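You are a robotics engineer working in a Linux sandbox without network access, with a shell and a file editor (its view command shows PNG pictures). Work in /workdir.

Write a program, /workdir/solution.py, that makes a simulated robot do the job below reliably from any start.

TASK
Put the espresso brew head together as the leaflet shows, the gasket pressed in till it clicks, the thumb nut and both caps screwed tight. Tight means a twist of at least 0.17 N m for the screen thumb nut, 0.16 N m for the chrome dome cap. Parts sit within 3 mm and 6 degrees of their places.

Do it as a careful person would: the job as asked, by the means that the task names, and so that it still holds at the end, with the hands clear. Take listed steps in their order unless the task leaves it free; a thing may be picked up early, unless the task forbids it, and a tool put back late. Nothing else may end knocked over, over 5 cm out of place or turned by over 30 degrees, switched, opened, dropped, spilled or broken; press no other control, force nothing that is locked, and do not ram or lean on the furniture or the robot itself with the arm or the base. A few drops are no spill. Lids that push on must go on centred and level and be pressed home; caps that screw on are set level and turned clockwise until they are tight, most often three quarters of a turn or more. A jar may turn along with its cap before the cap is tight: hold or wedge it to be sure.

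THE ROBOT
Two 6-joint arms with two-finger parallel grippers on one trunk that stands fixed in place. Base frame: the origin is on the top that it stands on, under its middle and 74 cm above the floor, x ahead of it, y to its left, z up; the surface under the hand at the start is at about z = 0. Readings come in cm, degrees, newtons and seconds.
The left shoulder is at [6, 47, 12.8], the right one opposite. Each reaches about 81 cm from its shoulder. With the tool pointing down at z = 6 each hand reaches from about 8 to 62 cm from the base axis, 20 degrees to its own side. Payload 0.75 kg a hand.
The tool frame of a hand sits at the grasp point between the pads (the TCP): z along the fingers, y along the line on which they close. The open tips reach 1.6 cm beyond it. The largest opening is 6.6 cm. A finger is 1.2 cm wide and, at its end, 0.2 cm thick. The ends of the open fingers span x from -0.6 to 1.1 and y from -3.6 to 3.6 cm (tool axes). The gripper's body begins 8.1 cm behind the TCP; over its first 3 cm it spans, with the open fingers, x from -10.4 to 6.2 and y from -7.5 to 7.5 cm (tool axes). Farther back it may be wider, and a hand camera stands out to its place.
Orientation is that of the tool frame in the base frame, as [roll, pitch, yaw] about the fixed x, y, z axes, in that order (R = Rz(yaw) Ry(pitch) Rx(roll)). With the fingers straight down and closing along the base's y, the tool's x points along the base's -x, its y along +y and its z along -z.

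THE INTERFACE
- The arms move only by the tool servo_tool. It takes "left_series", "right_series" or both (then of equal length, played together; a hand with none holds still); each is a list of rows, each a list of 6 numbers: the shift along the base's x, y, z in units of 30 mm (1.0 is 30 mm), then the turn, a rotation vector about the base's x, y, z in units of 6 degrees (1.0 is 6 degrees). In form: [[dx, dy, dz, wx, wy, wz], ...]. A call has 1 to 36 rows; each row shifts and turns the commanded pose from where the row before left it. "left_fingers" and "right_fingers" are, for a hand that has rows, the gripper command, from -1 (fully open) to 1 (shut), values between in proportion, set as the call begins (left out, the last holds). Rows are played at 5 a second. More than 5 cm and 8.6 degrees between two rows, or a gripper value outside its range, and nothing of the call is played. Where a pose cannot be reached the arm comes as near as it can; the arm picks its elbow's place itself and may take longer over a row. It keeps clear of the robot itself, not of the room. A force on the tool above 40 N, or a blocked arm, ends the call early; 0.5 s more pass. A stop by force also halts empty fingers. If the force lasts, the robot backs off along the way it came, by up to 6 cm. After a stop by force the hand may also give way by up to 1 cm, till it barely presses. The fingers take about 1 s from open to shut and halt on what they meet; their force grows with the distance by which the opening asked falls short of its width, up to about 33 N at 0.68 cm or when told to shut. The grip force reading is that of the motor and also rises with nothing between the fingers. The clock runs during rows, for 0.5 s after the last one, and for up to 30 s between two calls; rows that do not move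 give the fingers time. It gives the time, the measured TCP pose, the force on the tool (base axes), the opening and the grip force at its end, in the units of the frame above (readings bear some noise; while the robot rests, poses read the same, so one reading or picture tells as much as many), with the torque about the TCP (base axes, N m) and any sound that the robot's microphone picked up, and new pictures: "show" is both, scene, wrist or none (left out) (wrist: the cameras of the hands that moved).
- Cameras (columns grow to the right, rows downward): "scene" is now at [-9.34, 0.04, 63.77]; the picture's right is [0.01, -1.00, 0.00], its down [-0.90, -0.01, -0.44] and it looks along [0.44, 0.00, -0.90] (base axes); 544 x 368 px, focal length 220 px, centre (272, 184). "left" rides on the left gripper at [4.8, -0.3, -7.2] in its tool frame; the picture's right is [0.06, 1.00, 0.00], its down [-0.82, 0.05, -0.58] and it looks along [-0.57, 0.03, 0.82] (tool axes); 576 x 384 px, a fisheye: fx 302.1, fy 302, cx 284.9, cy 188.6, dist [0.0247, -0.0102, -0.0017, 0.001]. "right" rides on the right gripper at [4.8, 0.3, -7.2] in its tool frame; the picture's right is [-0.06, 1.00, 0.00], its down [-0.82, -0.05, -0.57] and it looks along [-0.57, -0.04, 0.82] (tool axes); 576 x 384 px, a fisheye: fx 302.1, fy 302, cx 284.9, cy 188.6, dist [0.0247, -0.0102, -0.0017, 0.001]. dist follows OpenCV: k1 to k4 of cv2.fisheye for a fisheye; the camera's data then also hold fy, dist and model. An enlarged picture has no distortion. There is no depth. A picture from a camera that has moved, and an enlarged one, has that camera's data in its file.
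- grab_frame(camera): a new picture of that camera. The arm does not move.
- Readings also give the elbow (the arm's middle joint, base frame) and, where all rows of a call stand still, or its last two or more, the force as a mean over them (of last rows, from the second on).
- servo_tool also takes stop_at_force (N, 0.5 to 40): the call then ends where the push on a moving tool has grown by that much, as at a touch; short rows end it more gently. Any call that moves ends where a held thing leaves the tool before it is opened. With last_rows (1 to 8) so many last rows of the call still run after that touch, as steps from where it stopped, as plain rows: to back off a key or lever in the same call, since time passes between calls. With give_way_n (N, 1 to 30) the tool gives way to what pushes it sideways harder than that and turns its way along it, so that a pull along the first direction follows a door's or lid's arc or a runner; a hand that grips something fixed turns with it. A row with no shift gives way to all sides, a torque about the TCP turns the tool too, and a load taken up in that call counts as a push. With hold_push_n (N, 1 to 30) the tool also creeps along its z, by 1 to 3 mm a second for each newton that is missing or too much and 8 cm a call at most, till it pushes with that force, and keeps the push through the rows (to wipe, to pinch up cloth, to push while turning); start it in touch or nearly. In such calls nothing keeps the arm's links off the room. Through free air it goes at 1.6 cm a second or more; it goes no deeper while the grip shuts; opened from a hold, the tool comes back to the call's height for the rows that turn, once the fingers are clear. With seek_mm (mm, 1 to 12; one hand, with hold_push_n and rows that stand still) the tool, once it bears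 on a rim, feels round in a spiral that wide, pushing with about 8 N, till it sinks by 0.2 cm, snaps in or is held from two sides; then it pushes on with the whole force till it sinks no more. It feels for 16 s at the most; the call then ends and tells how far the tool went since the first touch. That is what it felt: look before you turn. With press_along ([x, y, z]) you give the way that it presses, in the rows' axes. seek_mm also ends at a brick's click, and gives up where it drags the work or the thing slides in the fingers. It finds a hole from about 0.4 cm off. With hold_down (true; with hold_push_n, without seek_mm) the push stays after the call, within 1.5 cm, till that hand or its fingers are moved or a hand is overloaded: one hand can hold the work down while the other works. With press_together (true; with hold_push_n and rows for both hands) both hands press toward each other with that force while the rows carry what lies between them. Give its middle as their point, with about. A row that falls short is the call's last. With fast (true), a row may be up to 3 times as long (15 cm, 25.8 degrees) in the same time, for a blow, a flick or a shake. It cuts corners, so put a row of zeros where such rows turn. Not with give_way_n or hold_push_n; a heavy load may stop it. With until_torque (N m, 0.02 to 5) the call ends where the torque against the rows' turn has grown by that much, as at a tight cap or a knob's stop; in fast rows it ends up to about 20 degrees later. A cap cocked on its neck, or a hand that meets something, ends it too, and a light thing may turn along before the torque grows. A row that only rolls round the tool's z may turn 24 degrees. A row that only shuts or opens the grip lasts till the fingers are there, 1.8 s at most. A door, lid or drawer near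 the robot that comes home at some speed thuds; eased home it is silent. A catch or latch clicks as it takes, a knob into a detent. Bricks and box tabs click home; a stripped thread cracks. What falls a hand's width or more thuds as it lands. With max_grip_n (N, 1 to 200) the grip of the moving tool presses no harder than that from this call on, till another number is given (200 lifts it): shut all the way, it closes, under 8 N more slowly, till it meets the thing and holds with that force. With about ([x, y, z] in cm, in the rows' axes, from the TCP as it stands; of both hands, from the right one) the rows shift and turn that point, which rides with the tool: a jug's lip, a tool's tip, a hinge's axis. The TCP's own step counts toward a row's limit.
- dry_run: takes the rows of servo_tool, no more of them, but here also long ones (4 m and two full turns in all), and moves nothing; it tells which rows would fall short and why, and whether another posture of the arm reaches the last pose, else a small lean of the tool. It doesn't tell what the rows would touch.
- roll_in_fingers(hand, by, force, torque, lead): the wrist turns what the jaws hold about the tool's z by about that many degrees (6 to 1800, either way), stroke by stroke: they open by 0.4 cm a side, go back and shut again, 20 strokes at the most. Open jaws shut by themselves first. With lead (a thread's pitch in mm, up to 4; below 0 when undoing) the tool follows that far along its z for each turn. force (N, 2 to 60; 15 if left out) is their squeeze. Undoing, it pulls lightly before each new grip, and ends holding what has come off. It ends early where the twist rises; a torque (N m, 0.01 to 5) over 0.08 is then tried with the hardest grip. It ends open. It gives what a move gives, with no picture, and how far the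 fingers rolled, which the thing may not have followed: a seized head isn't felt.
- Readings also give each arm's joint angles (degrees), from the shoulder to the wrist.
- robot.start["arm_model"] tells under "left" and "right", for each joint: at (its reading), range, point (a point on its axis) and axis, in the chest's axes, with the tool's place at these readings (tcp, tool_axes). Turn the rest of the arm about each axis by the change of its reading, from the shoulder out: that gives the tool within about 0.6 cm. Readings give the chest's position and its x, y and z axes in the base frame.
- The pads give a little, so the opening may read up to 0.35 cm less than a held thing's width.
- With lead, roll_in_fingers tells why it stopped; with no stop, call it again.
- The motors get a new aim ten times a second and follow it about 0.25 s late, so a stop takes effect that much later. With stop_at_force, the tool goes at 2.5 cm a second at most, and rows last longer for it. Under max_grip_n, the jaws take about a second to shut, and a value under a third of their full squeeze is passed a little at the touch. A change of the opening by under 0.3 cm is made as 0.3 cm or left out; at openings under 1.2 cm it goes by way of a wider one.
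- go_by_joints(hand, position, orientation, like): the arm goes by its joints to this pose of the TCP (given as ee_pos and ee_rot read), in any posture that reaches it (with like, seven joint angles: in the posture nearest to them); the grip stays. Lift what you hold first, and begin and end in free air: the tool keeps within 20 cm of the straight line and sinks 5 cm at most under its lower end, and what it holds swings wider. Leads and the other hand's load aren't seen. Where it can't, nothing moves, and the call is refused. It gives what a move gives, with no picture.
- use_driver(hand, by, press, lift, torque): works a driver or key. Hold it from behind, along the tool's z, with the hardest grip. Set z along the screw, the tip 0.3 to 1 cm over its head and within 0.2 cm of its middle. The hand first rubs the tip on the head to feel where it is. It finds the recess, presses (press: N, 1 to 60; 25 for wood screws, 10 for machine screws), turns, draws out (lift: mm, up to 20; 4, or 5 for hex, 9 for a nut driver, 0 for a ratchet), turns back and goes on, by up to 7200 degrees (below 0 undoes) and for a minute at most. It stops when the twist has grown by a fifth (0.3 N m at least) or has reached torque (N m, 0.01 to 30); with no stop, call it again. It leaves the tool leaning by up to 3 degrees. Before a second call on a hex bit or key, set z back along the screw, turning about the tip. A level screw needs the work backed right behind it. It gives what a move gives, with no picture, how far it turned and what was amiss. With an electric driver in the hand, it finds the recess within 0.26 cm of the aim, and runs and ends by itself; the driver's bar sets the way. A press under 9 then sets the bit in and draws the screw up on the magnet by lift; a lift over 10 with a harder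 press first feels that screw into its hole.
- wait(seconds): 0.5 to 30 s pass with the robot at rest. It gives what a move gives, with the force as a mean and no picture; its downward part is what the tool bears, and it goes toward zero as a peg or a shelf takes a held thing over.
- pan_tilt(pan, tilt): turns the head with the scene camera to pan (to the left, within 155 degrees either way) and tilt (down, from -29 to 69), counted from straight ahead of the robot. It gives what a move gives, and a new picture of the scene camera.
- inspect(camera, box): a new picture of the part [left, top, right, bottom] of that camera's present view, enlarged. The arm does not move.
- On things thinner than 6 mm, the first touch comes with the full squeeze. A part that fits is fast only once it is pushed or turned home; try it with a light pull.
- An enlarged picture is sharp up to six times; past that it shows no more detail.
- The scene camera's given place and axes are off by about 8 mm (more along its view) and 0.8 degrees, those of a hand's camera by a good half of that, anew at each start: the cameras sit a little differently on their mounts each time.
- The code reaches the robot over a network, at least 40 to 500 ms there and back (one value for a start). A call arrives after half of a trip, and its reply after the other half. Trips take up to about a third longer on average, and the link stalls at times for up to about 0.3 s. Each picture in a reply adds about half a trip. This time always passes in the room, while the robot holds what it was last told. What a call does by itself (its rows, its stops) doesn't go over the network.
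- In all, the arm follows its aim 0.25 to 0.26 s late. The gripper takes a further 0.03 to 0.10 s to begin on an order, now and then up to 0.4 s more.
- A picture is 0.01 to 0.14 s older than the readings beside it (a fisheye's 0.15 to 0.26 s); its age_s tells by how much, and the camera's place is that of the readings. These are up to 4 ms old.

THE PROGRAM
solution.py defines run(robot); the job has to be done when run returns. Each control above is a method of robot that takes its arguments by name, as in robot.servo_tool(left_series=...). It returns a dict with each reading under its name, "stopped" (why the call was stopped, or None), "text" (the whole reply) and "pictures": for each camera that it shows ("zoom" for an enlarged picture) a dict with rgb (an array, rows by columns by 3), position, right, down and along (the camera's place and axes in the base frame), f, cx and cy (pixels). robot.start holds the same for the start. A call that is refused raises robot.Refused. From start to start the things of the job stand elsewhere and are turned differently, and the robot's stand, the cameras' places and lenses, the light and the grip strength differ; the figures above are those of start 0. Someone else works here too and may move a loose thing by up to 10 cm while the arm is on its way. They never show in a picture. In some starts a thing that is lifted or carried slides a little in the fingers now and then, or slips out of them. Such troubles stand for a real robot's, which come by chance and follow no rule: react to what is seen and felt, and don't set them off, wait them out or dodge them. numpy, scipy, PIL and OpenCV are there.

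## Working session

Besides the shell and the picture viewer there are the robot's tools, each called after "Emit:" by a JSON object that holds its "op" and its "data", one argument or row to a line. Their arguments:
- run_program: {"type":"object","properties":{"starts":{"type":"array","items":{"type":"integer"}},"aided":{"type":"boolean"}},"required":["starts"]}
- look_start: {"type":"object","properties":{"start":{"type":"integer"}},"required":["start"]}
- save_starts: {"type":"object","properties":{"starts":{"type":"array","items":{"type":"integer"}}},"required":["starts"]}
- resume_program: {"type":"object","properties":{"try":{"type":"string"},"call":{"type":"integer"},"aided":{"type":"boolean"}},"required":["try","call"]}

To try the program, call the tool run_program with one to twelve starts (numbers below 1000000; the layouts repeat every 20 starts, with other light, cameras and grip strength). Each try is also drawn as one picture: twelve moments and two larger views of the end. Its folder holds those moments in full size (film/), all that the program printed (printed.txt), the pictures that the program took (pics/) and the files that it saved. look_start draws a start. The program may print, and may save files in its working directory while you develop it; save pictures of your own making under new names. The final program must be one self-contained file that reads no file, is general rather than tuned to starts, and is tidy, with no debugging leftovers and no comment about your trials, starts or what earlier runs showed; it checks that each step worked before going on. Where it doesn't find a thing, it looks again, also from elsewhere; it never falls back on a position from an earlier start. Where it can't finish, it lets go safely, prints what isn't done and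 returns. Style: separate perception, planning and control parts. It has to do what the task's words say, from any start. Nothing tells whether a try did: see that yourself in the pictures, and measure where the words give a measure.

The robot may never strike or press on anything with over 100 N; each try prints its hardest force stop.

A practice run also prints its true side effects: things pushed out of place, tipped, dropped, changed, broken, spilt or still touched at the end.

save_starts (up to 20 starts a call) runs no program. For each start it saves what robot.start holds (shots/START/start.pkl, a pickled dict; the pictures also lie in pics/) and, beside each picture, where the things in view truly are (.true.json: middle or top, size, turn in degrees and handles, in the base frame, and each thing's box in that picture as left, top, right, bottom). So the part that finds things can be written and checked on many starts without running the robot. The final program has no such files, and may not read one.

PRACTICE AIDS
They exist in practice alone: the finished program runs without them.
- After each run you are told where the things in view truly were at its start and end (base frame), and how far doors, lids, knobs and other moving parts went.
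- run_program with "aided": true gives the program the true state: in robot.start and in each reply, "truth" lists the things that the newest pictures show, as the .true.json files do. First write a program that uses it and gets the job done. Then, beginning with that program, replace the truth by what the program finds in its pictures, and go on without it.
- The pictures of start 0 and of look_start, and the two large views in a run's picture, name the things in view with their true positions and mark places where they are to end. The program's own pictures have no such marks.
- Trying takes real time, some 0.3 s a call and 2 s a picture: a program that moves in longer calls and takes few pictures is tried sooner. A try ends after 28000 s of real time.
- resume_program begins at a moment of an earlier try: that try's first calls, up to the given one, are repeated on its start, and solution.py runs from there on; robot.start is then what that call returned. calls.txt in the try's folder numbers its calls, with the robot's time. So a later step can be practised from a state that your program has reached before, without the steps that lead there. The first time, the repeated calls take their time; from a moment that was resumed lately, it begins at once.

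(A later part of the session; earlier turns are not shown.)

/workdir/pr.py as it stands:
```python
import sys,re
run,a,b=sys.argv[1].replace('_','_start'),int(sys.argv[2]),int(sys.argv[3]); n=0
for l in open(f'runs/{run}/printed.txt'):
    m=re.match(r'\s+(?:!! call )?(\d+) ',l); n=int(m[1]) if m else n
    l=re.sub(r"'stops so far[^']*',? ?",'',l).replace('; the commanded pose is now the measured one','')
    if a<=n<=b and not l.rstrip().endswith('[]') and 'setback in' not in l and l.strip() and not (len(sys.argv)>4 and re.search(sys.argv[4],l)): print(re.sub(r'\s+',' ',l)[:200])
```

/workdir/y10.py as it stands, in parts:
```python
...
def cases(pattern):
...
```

```bash
cd /workdir; python3 pr.py 040_70 225 365 'lowered|stray' | cut -c1-170; cat > y14.py <<'EOF'
from y10 import *
rows=[]
for c in list(cases('039*'))+list(cases('040*')):
    if c['score']>1.1 and ((c['kind'] is NUT and c['n'] in (282,604,530,494) or c['kind'] is NUT and '68' in c['d']) or c['kind'] is SPRING and len(rows)<8):
        print(c['d'],c['n'],c['kind'].name,c['score'],c['truth'] and (c['truth']['tilt'],c['truth']['centre']))
        rows.append(np.hstack([cv2.resize(cv2.imread(f"{c['d']}/own/{l['n']:03d}.png"),(440,440))[120:320,120:320] for l in c['group']]))
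rows=rows[:8]; cv2.imwrite('tmp/a.png',np.vstack([np.hstack(rows[k:k+2]) for k in range(0,8,2)]))
EOF
python3 y14.py
```

```text
 226 part 0.76 [15.18 24.78 -0.13] T[15.1, 24.4] z[0.0, 1.2] tilt0 
 229 part 0.71 [15.13 24.83 -0.06] T[15.1, 24.4] z[0.0, 1.2] tilt0 
 233 load 0.73 gap 4.34 top [0.25 0.01 0.85] axis [0.3 0. ] foot [15.09 24.82 -0.09] T[15.1, 24.4] z[0.0, 1.2] tilt0 
 !! call 236 play<follow<insert<do ['heard: thud'] 
 238 INJECT way shower screen [23.97 8.78 14.78] 
 243 body [0.94 0.68] [126, 940] [22.77 3.25 0. ] yaw -103.1 tilt 0.1 T[22.6, 2.8] z[0.0, 8.1] tilt0 yaw-103.0 
 244 onbody 0.68 [ 0.01 -0. -0.08] at 5.85 tilt 0.8 T[23.9, 8.2] z[5.8, 7.0] tilt0 
 249 body [0.94 0.68] [119, 1075] [22.79 3.29 -0.02] yaw -103.1 tilt 0.3 T[22.6, 2.8] z[0.0, 8.1] tilt0 yaw-103.0 
 250 onbody 0.77 [ 0.09 -0. 0.05] at 5.85 tilt 0.4 T[23.9, 8.2] z[5.8, 7.0] tilt0 
 255 body [0.97 0.64] [129, 636] [22.77 3.19 0.02] yaw -103.2 tilt 0.3 T[22.6, 2.8] z[0.0, 8.1] tilt0 yaw-103.0 
 256 onbody 0.84 [-0.03 0.04 -0.12] at 5.85 tilt 0.2 T[23.9, 8.2] z[5.8, 7.0] tilt0 
 260 body [0.93 0.66] [135, 690] [22.82 3.18 -0. ] yaw -103.1 tilt 0.4 T[22.6, 2.8] z[0.0, 8.1] tilt0 yaw-103.0 
 261 onbody 0.83 [-0.06 0.04 -0.12] at 5.80 tilt 0.0 T[23.9, 8.2] z[5.8, 7.0] tilt0 
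== CK 2 call 261 t 472.5 cpu 51 
STEP 2 gasket round the screen 
 262 take left group gasket [41.62 39.98 0. ] twist 0 lean 0 cost 0.0 
 268 part 0.83 [41.4 40.1 -0.2] T[41.6, 39.8] z[0.0, 1.5] tilt0 
 271 part 0.79 [41.37 40.07 -0.17] T[41.6, 39.8] z[0.0, 1.5] tilt0 
 275 load 0.79 gap 0.49 top [ 0.32 -2.49 0.89] axis [ 0.1 -0.2] foot [41.21 40.15 -0.18] T[41.5, 39.9] z[0.0, 1.5] tilt0 
 !! call 277 play<follow<insert<do ['heard: thud', 'stopped in row 5 (left hand): the held thing left the tool'] 
 292 suspects False [[36.0, 41.0], [73.0, 47.0], [26.0, 15.0]] 
 308 examine [36.1 41.24 1.1 ] 2.18 [35.92 41.17 0.52] tilt 0 yaw 18 cpu 66 
 308 TRACKED group gasket [35.92 41.17 0.75] tilt 0 yaw 45 
 309 take left group gasket [35.92 41.17 0. ] twist 0 lean 0 cost 0.0 
 314 part 0.85 [35.94 41.14 -0.22] 
 317 part 0.81 [35.88 41.12 -0.17] 
 321 load 0.78 gap 0.49 top [ 0.31 -2.49 0.86] axis [-0. 0.] foot [35.75 41.18 -0.15] T[36.0, 40.9] z[0.0, 1.5] tilt180 yaw-146.0 
 324 load 0.85 gap 0.49 top [ 0.3 -2.49 0.89] axis [0.3 0.2] foot [24.19 8.56 10.94] T[24.0, 8.2] z[11.0, 12.6] tilt179 yaw160.0 
 325 body NONE [0.86 0.34] [117, 508] T[22.6, 2.8] z[0.0, 8.1] tilt0 yaw-103.0 
 328 load 0.78 gap 0.49 top [ 0.3 -2.49 0.89] axis [0.4 0.2] foot [24.12 8.72 11.07] T[24.0, 8.4] z[11.2, 12.7] tilt180 yaw115.0 
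 329 body [0.88 0.63] [81, 271] [22.79 3.22 -0.01] yaw -103.1 tilt 0.2 T[22.6, 2.8] z[0.0, 8.1] tilt0 yaw-103.0 
 347 body [0.98 0.71] [121, 610] [22.79 3.24 -0.01] yaw -103.1 tilt 0.3 T[22.6, 2.8] z[0.0, 8.1] tilt0 yaw-103.0 
 !! call 361 play<nudge<step_down<press ['stopped in row 3 (left hand): the force on the tool passed its limit at 43 N (the readings are from after the stop)'] 
runs/039_start62 282 thumb nut 2.13 (0, [15.8, -0.3, 0.7])
runs/039_start63 494 thumb nut 1.49 (90, [11.8, 18.3, 1.1])
runs/039_start63 604 thumb nut 2.18 (0, [16.0, 18.5, 0.7])
runs/039_start64 530 thumb nut 2.09 (0, [19.1, -1.6, 0.7])
runs/040_start68 542 thumb nut 1.95 (180, [13.7, 20.9, 0.7])
runs/040_start69 567 valve spring 1.81 (0, [38.5, -2.8, 3.0])
runs/040_start69 623 valve spring 1.94 (0, [37.3, -12.7, 1.2])
runs/040_start71 817 valve spring 1.21 None
```

```bash
cd /workdir && wc -l src/*.py && cat solution.py | head -20 && ls
```

```text
   105 src/a_geometry.py
   125 src/b_things.py
   292 src/c_edges.py
   276 src/d_find.py
   205 src/e_astray.py
    94 src/f_arm.py
   435 src/g_plan.py
   240 src/h_control.py
   329 src/i_workshop.py
   369 src/j_job.py
  2470 total
def run(robot): robot.wait(seconds=1)
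__pycache__
build.py
bundle.py
collect.py
dev.py
dev_solution.py
devrun.py
ed.py
exp.py
geo0.py
kin.py
lab.py
mont.py
pics
pr.py
probe1.py
rep.py
rp.py
rq.py
runs
sheet.py
shots
sol.py
solution.py
src
st.py
start0
t1.py
t10.py
t11.py
t2.py
t3.py
t4.py
t5.py
t6.py
t7.py
t8.py
t9.py
tmp
tr.py
u1.py
u10.py
u2.py
u3.py
u4.py
u5.py
u6.py
u7.py
u8.py
u9.py
v1.py
v2.py
v3.py
v4.py
v5.py
vis.py
w1.py
w2.py
w3.py
w4.py
w5.py
w6.py
w7.py
w8.py
x1.py
x2.py
x3.py
y1.py
y10.py
y11.py
y12.py
y13.py
y14.py
y2.py
y3.py
y4.py
y5.py
y6.py
y7.py
y8.py
y9.py
```

View /workdir/tmp/a.png

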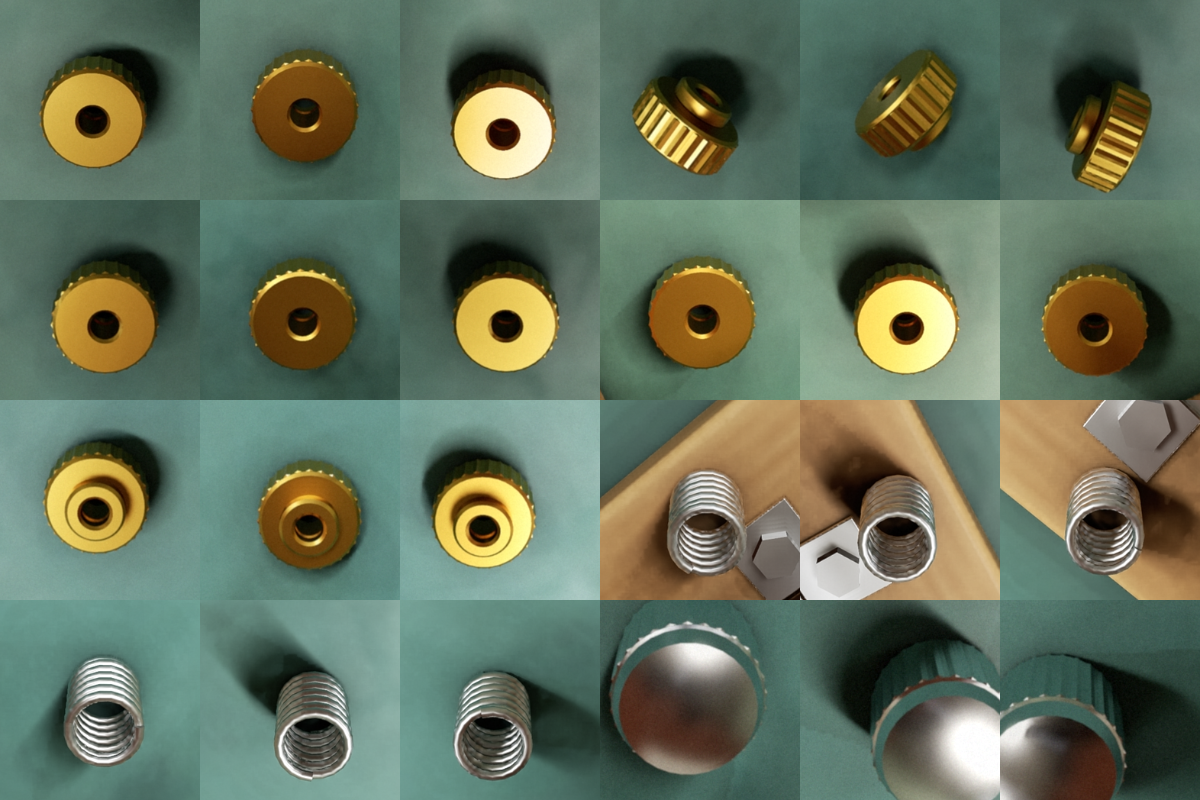

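```bash
cd /workdir && cat src/a_geometry.py src/b_things.py src/e_astray.py
```

```text
"""Puts the espresso brew head together with two arms and their hand cameras.

Lengths are in cm, angles in degrees, poses are 4 x 4 matrices. The file runs from the general
to the particular: geometry, the things, perception, the arm model, planning, control, the job.
"""
import heapq
from contextlib import suppress
from dataclasses import dataclass, replace
from functools import cache
from itertools import chain, islice

import cv2
import numpy as np
from numpy.linalg import inv, norm
from scipy.optimize import least_squares, linear_sum_assignment
from scipy.spatial.transform import Rotation

# ======================================================================================
# Geometry
# ======================================================================================

UP = np.array([0.0, 0.0, 1.0])


def unit(v):
    return v / np.maximum(norm(v, axis=-1, keepdims=True), 1e-9)


def turn(vector):
    """The rotation matrix of a rotation vector."""
    return cv2.Rodrigues(np.radians(np.asarray(vector, float)))[0]


def turn_of(matrix):
    """The rotation vector of a rotation matrix."""
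    return Rotation.from_matrix(matrix).as_rotvec(degrees=True)


def pose(position=(0, 0, 0), rotation=np.eye(3)):
    result = np.eye(4)
    result[:3, :3], result[:3, 3] = rotation, position
    return result


def pivot(point, vector):
    """The motion that turns about a point by a rotation vector."""
    rotation = turn(vector)
    return pose(point - rotation @ point, rotation)


def carry(frame, points):
    """Points given in a frame, expressed in that frame's parent."""
    return np.asarray(points, float) @ frame[:3, :3].T + frame[:3, 3]


def step_between(start, end):
    """The shift and the rotation vector that lead from one pose to another."""
    return np.r_[end[:3, 3] - start[:3, 3], turn_of(end[:3, :3] @ start[:3, :3].T)]


def stepped(start, step):
    return pose(start[:3, 3] + step[:3], turn(step[3:]) @ start[:3, :3])


def raised(frame, height):
    return pose(UP * height) @ frame


def flat(v):
    return np.multiply(v, [1, 1, 0])


def heading(v):
    return np.degrees(np.arctan2(v[1], v[0]))


def towards(degrees):
    return np.array([np.cos(np.radians(degrees)), np.sin(np.radians(degrees)), 0.0])


def standing(frame):
    """A pose set level on the table."""
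    return pose(flat(frame[:3, 3]), turn(UP * heading(frame[:3, 0])))


def wrap(degrees):
    return (degrees + 180.0) % 360.0 - 180.0


def angle_between(a, b):
    return np.degrees(np.arctan2(norm(np.cross(a, b)), np.dot(a, b)))


def turn_onto(a, b):
    """The smallest rotation vector that takes direction a to direction b."""
    return unit(np.cross(a, b)) * angle_between(a, b)


def fingers_down(yaw, lean=0.0):
    """Tool axes with the camera facing yaw and the fingers leaning that way from straight down."""
    return turn(UP * yaw) @ turn([0, -lean, 0]) @ np.diag([-1.0, 1.0, -1.0])


def box_corners(xs, ys, zs):
    return np.array([[x, y, z] for x in xs for y in ys for z in zs], float)


# ======================================================================================
# The things
# ======================================================================================


@dataclass(frozen=True)
class Shape:
    """A round thing that stands on z = 0."""
    drums: tuple    # (radius, bottom, top) of the cylinders that make up its outside
    rims: tuple     # (radius, height) of its sharp circles
    foot: tuple = ()        # those at its lower end
    wire: float = 0.0       # the radius of the wire, if it is a coil
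    ribbed: bool = False    # along its first cylinder

    @property
    def radius(self):
        return max(radius for radius, _, _ in self.drums)

    @property
    def height(self):
        return max([top for _, _, top in self.drums] + [z for _, z in self.rims])


# The body's frame lies on the table under the middle of its board, x from bowl to flange.
BOARD = np.array([11.95, 6.45, 1.58])   # half length, half width, height of the upper edge
BOWL, MIDDLE_PORT, END_PORT = (np.array([x, 0.0, 0.0]) for x in (-5.5, 2.2, 8.0))
NECK = ((1.2, 6.5, 7.17),)
NECK_RIMS = ((1.6, 6.38), (1.52, 6.5), (1.2, 7.17), (1.09, 7.3))
BODY = (
    (BOWL, Shape(((3.6, 4.4, 5.59),), ((3.6, 5.59), (3.53, 5.7), (2.93, 5.7), (2.84, 5.59)))),
    (BOWL, Shape(((0.3, 5.6, 8.1),), ())),
    (MIDDLE_PORT, Shape(NECK, NECK_RIMS + ((1.05, 7.3), (0.93, 7.17)))),
    (END_PORT, Shape(NECK, NECK_RIMS + ((0.83, 7.3), (0.73, 7.17)))),
)
BOARD_TOP = 1.8
# The lowest and highest corners of the trunk, the flange and the clamps.
BODY_BOXES = (((-5.5, -1.85, 0), (10.8, 1.85, 5.3)), ((10.5, -3.0, 0), (11.5, 3.0, 6.3)),
              ((4.3, -4.3, 0), (6.3, 4.3, 2.6)))
HEAD_BLOCK = ((-9.1, -3.6, 0), (11.5, 3.6, 9))


def body_posts(fitted):
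    """The bowl, the stud, the ports and the parts fitted to them, as (place, radius, top)."""
    return [(BOWL, 3.6, 5.7), (BOWL, 0.6, 8.1), (MIDDLE_PORT, 1.8, 7.3), (END_PORT, 1.8, 7.3),
            *((place, shape.radius, place[2] + shape.height) for place, shape in fitted)]


@dataclass(frozen=True)
class Kind:
    """A kind of part, and how it is gripped."""
    name: str
    colour: str
    shape: Shape
    width: float            # between the fingers
    depth: float            # of the fingertips under its top
    force: float            # N
    axis: tuple = (0.25, 0.0)   # where its axis passes the fingertips, in the tool's x and y
    reversible: bool = False    # the same either way up
    droop: float = 0.0          # the slope of its axis when it lies


DIFFUSER = Kind("brass diffuser", "brass", Shape(
    drums=((2.0, 0.12, 1.46),),
    rims=((2.0, 1.46), (1.9, 1.6), (0.435, 1.6), (0.355, 1.42)),
    foot=((2.0, 0.12), (1.9, 0.0), (0.435, 0.0))), 4.0, 0.9, 25)
SCREEN = Kind("shower screen", "steel", Shape(
    drums=((2.2, 0.05, 1.12),),
    rims=((2.2, 1.12), (2.165, 1.2), (0.375, 1.22)),
    foot=((2.2, 0.05), (2.05, 0.0))), 4.4, 0.7, 25)
GASKET = Kind("group gasket", "red", Shape(
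    drums=((2.8, 0.12, 1.36),),
    rims=((2.8, 1.36), (2.7, 1.5), (2.365, 1.48), (2.265, 1.37)),
    foot=((2.8, 0.12), (2.7, 0.0), (2.365, 0.02))), 0.55, 0.6, 12, (0.25, -2.53), reversible=True)
NUT = Kind("thumb nut", "brass", Shape(
    drums=((0.66, 0.05, 0.45), (1.19, 0.45, 1.32)),
    rims=((1.2, 1.32), (1.125, 1.4), (0.407, 1.4), (0.333, 1.32)),
    foot=((1.19, 0.47), (0.66, 0.04), (0.39, 0.0))), 2.4, 0.9, 25, (0.05, 0.0))
PIN = Kind("valve pin", "brass", Shape(
    drums=((0.9, 0.35, 1.6), (0.6, 1.6, 3.84)),
    rims=((0.9, 1.6), (0.6, 3.84), (0.45, 4.0)),
    foot=((0.9, 0.35), (0.65, 0.0))), 1.2, 1.2, 25, droop=0.14)
SPRING = Kind("valve spring", "steel", Shape(
    drums=((0.83, 0.17, 2.23),), rims=tuple((0.85, 0.4 * k) for k in range(7)), wire=0.07),
    1.75, 1.0, 15, reversible=True)
FILTER = Kind("jet filter", "blue", Shape(
    drums=((0.7, 0.1, 3.89),),
    rims=((0.7, 2.75), (0.7, 3.89), (0.6, 4.0)),
    foot=((0.7, 0.1), (0.6, 0.0))), 1.4, 1.1, 15)
CAP = Kind("dome cap", "steel", Shape(
    drums=((1.59, 0.1, 2.61), (1.4, 2.61, 3.1)),
    rims=((1.6, 2.61), (1.55, 2.73), (1.4, 3.1)),
    foot=((1.59, 0.1), (1.5, 0.0), (1.25, 0.0)), ribbed=True), 3.2, 1.8, 25, (0.05, 0.0))
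KINDS = (DIFFUSER, SCREEN, GASKET, NUT, PIN, SPRING, FILTER, CAP)


@dataclass(frozen=True, eq=False)
class Step:
    """A step of the leaflet. The heights are those of the part's foot."""
    text: str
    kind: Kind
    site: np.ndarray
    entry: float        # where it first has to fit
    let_go: float       # down to where the fingers take it
    seat: float         # where it ends
    close_fit: bool = False
    pressed: bool = False
    pitch: float = 0.0  # of its thread

    def foot(self, height):
        return self.site + UP * height


STEPS = (
    Step("diffuser on the stud", DIFFUSER, BOWL, 8.1, 5.3, 5.2, close_fit=True),
    Step("screen on the stud", SCREEN, BOWL, 6.9, 5.9, 5.8, close_fit=True),
    Step("gasket round the screen", GASKET, BOWL, 7.0, 6.45, 5.2, pressed=True),
    Step("thumb nut on the stud", NUT, BOWL, 8.1, 7.6, 7.0, pitch=0.1),
    Step("pin into the middle port", PIN, MIDDLE_PORT, 7.3, 5.1, 5.0),
    Step("spring over the pin", SPRING, MIDDLE_PORT, 9.0, 6.8, 6.6),
    Step("filter into the end port", FILTER, END_PORT, 7.3, 5.1, 5.0),
    Step("cap on the middle port", CAP, MIDDLE_PORT, 9.0, 7.1, 6.6, pitch=0.15),
    Step("cap on the end port", CAP, END_PORT, 9.0, 7.1, 6.6, pitch=0.15),
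)


# ======================================================================================
# Perception: parts that have gone astray and may lie any way up
# ======================================================================================

# A look is a pair of a view and its camera's pose.


def middle_of(shape, frame):
    return carry(frame, UP * shape.height / 2)


def aimed(shape, frame, axis):
    """A round thing's pose, turned about its middle till its axis has a given direction."""
    return pivot(middle_of(shape, frame), turn_onto(frame[:3, 2], axis + 1e-5)) @ frame


def turned_over(shape, frame):
    return frame @ pivot(UP * shape.height / 2, [0, 180, 0])


def floor_under(point, body):
    """The height of the table, or of the board where a point is over it."""
    return BOARD_TOP * (np.abs(carry(inv(body), flat(point))) < BOARD).all()


def hide_brew_head(view, frame, fitted):
    for low, high in BODY_BOXES:
        view.cover(carry(frame, box_corners(*zip(low, high)) + [[0, 0, BOARD_TOP], [0, 0, 0]] * 4), 0.1)
    for place, radius, top in body_posts(fitted):
        rims = np.concatenate([round_edge(radius, z)[::4, 0] for z in (BOARD_TOP, top)])
        view.cover(carry(frame, flat(place) + rims), 0.1)


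def suspects_in(view, camera, kind, body):
    """The blobs on the table and the board, as (middle, how like the part in size and colour)."""
    tint, bare = tints(view)
    usual = kind.shape.radius * (2 * kind.shape.radius + kind.shape.height)
    for mask in (~bare, stands_out(tint, bare)):
        for hull, colour in blobs_in(view, mask, tint):
            ray = camera[:3, :3] @ view.rays(centre_of(hull))
            if unit(ray)[2] < -0.5:
                floor = floor_under(camera[:3, 3] + ray * (BOARD_TOP - camera[2, 3]) / ray[2], body)
                depth = (floor + 1.1 - camera[2, 3]) / ray[2]
                size = cv2.contourArea(hull) * (depth / view.focal) ** 2 / usual
                likeness = np.exp(-np.log(size) ** 2) * (1.0 if colour == kind.colour else 0.25)
                yield camera[:3, 3] + ray * depth, likeness


def gather(suspects):
    """Joins the suspects that lie together, as (middle, summed likeness)."""
    groups = []
    for point, likeness in sorted(suspects, key=lambda suspect: -suspect[1]):
        near = [group for group in groups if norm(group[0][0] - point) < 2.2]
        if near:
            near[0].append((point, likeness))
        elif likeness > 0.05:
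            groups.append([(point, likeness)])
    return [(np.average(points, axis=0, weights=weights), sum(weights))
            for points, weights in (zip(*group) for group in groups)]


def band(view, frame, shape, margin):
    """Evenly spaced pixels round a thing's silhouette, a margin outside it or (negative) inside."""
    drums = [(radius + margin, low - margin, top + margin) for radius, low, top in shape.drums]
    hull = silhouette(view, frame, drums)[:, 0]
    hull = np.r_[hull, hull[:1]]
    way = np.r_[0, np.cumsum(norm(np.diff(hull, axis=0), axis=1))]
    return np.float32([np.interp(np.linspace(0, way[-1], 30), way, each) for each in hull.T]).T


def grain_outline(shape, eye):
    """The lines along which a part shows edges: its outline, its ribs and a coil's turns."""
    radius, bottom, top = shape.drums[0]
    lines = [round_outline(replace(shape, wire=0.0), eye)]
    if shape.wire:
        rings = np.concatenate([round_edge(*rim) for rim in shape.rims])
        shown = rings[:, 2] @ unit(eye) > 0.7 * norm(unit(eye)[:2])
        lines = [rings[shown | (np.abs(rings[:, 0, 2] - shape.height * (eye[2] > 0)) < 0.1)]]
    for side in (towards(heading(eye) + angle) for angle in (-50, -25, 0, 25, 50) if shape.ribbed):
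        count = int(20 * norm(unit(eye)[:2]) ** 2)
        lines.append(straight_edge(radius * side + UP * (bottom + 0.3), radius * side + UP * (top - 0.3), side, count))
    return np.concatenate(lines)


class Scan:
    """Scores a round part's poses in one look, for all offsets of its middle from a point."""

    STEP, BLUR = 0.14, 0.07

    def __init__(self, look, shape, middle, offsets):
        (self.view, self.camera), self.shape = look, shape
        seen = carry(inv(self.camera), middle)
        size, pixel = self.view.focal / seen[2], self.view.pixels(seen)
        moved = (self.view.pixels(carry(inv(self.camera), middle + offsets)) - pixel) / size
        self.steps = np.arange(-np.abs(moved).max(), np.abs(moved).max() + self.STEP, self.STEP)
        self.cells = np.round((moved - self.steps[0]) / self.STEP).astype(int) @ [1, len(self.steps)]
        self.shifts = np.float32(size * square_grid(self.steps))
        extent = size * (self.steps[-1] + shape.radius + shape.height / 2)
        blur = 0.04 if shape.wire else self.BLUR
        self.grain = Grain(self.view, pixel - extent, pixel + extent, blur * size, shape.wire > 0)
        solid = np.float32(stands_out(*tints(self.view)) * self.view.free)
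        self.solid = cv2.GaussianBlur(solid, (0, 0), self.BLUR * size)

    def scores(self, frame):
        """Edges have to run along the part's outline, and the background has to end there."""
        seen = inv(self.camera) @ frame
        outline = grain_outline(self.shape, inv(seen)[:3, 3])
        inside, outside = (band(self.view, seen, self.shape, margin) + self.shifts[:, None]
                           for margin in (-0.15, 0.25))
        scores = (self.grain.along(seen, outline[::len(outline) // 90 + 1], self.shifts)
                  + 0.5 * (self.view.sample(inside, self.solid) - self.view.sample(outside, self.solid)).mean(1))
        return cv2.dilate(scores.reshape(len(self.steps), -1), np.ones((3, 3))).ravel()[self.cells]


class Finder:
    """Finds a round part's pose near a guess, in one or more close looks."""

    def __init__(self, looks, shape, guess, reach, heights):
        self.looks, self.shape, self.guess = looks, shape, guess
        self.offsets = box_corners(*[np.arange(-reach, reach, 0.15)] * 2, heights)
        self.scans = [Scan(look, self.shape, middle_of(shape, guess), self.offsets) for look in looks]

    def rough(self, axes):
        """For each direction of the axis, the best score and pose; the best first."""
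        found = []
        for axis in axes:
            frame = aimed(self.shape, self.guess, axis)
            scores = np.mean([scan.scores(frame) for scan in self.scans], axis=0)
            found.append((scores.max(), pose(self.offsets[scores.argmax()]) @ frame))
        return sorted(found, key=lambda each: -each[0])

    def fine(self, frame, spread):
        """Fits a rough pose to the edges in all looks. Gives the mean match and the pose."""
        floor = np.diag(np.square([0.08, 0.08, 0.08, 0.5, 0.5, 0.5]))
        for _ in range(2):
            fits = [fit_part(view, inv(camera) @ frame, self.shape, 0.3, spread) for view, camera in self.looks]
            weights = [fit.matches[0] ** 2 * inv(inv(fit.information + 1e-3 * np.eye(6)) + floor) for fit in fits]
            steps = [step_between(np.eye(4), inv(frame) @ camera @ fit.frame)
                     for fit, (_, camera) in zip(fits, self.looks)]
            step = np.linalg.solve(sum(weights) + np.diag(0.2 / np.square(spread)),
                                   sum(weight @ each for weight, each in zip(weights, steps)))
            frame = frame @ stepped(np.eye(4), step)
        return np.mean([fit.matches[0] for fit in fits]), frame


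def marks_agree(look, kind, frame):
    """Whether the end that faces the camera is marked as it should be: from -1 to 1.

    Only its top shows the diffuser's eight holes, the filter's blue and the cap's smooth dome.
    """
    (view, camera), height = look, kind.shape.height
    seen = fit_part(view, inv(camera) @ frame, kind.shape, 0.3, [0.2, 0.2, 0.2, 2, 2, 0.01]).frame
    facing = unit(inv(seen)[:3, 3] - UP * height / 2)[2]

    def on_end(radii, layer, inset=0.0):
        rings = round_edge(1.15, 0)[:, None, 0] / 1.15 * np.reshape(radii, (-1, 1))
        return view.sample(view.pixels(carry(seen, rings + UP * abs(height * (facing > 0) - inset))), layer)

    light = np.log(view.image + 12)
    if kind is FILTER:
        return np.sign(facing) * np.sign(on_end(0.15, tints(view)[0][..., 1], 0.4).mean() - 0.25)
    if kind is CAP:
        roughness = np.abs(np.diff(on_end(np.linspace(0.8, 1.27, 20), light.mean(-1)), 2)).max(1)
        return facing * np.sign(0.1 - np.median(roughness)) * (abs(facing) > 0.6)
    ring = on_end(1.15, light[..., 0])[:, 0]
    waves = np.abs(np.fft.rfft(ring)) / len(ring)
    return facing * np.sign(waves[8] - 0.02 - waves[[6, 7, 9, 10]].mean()) * (abs(facing) > 0.3)


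def find_any_way_up(looks, kind, middle, expected):
    """The score and the pose of a part near a point. expected is its likelier axis."""
    shape = kind.shape
    finder = Finder(looks, shape, pose(middle - UP * shape.height / 2), 1.8, np.arange(-1.0, 1.6, 0.25))
    heights = np.linspace(-1, 1, 110)
    axes = [np.sqrt(1 - z * z) * towards(137.5 * k) + z * UP for k, z in enumerate(heights)]
    leads = []
    for _, frame in finder.rough(axes + [towards(yaw) for yaw in range(0, 360, 10)]):
        if len(leads) < 3 and all(abs(frame[:3, 2] @ lead[:3, 2]) < 0.9 for lead in leads):
            leads.append(frame)
    found = []
    for lead in leads + [turned_over(shape, lead) for lead in leads]:
        near = [lead[:3, :3] @ unit(UP + slope * towards(yaw))
                for slope in (0.1, 0.22) for yaw in range(0, 360, 45)]
        score, frame = finder.rough([lead[:3, 2], *near])[0]
        match, frame = finder.fine(frame, [0.3, 0.3, 0.3, 6, 6, 0.01])
        marked = kind in (DIFFUSER, FILTER, CAP)
        marks = np.mean([marks_agree(look, kind, frame) for look in looks]) if marked else 0
        found.append((score + match + 0.2 * marks + 0.03 * frame[:3, 2] @ expected, frame))
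    return max(found, key=lambda each: each[0])


def come_to_rest(kind, frame, body):
    """A pose made exact where the part plainly stands or lies on the table or the board."""
    shape, axis = kind.shape, frame[:3, 2]
    floor = floor_under(middle_of(shape, frame), body)
    for resting in (UP, -UP, unit(unit(flat(axis)) - kind.droop * UP)):
        if angle_between(axis, resting) < 12:
            level = aimed(shape, frame, resting)
            rims = np.concatenate([round_edge(*rim)[:, 0] for rim in shape.rims + shape.foot])
            height = carry(level, rims)[:, 2].min() - floor
            if abs(height) < 0.8:
                return raised(level, -height)
    return frame
```

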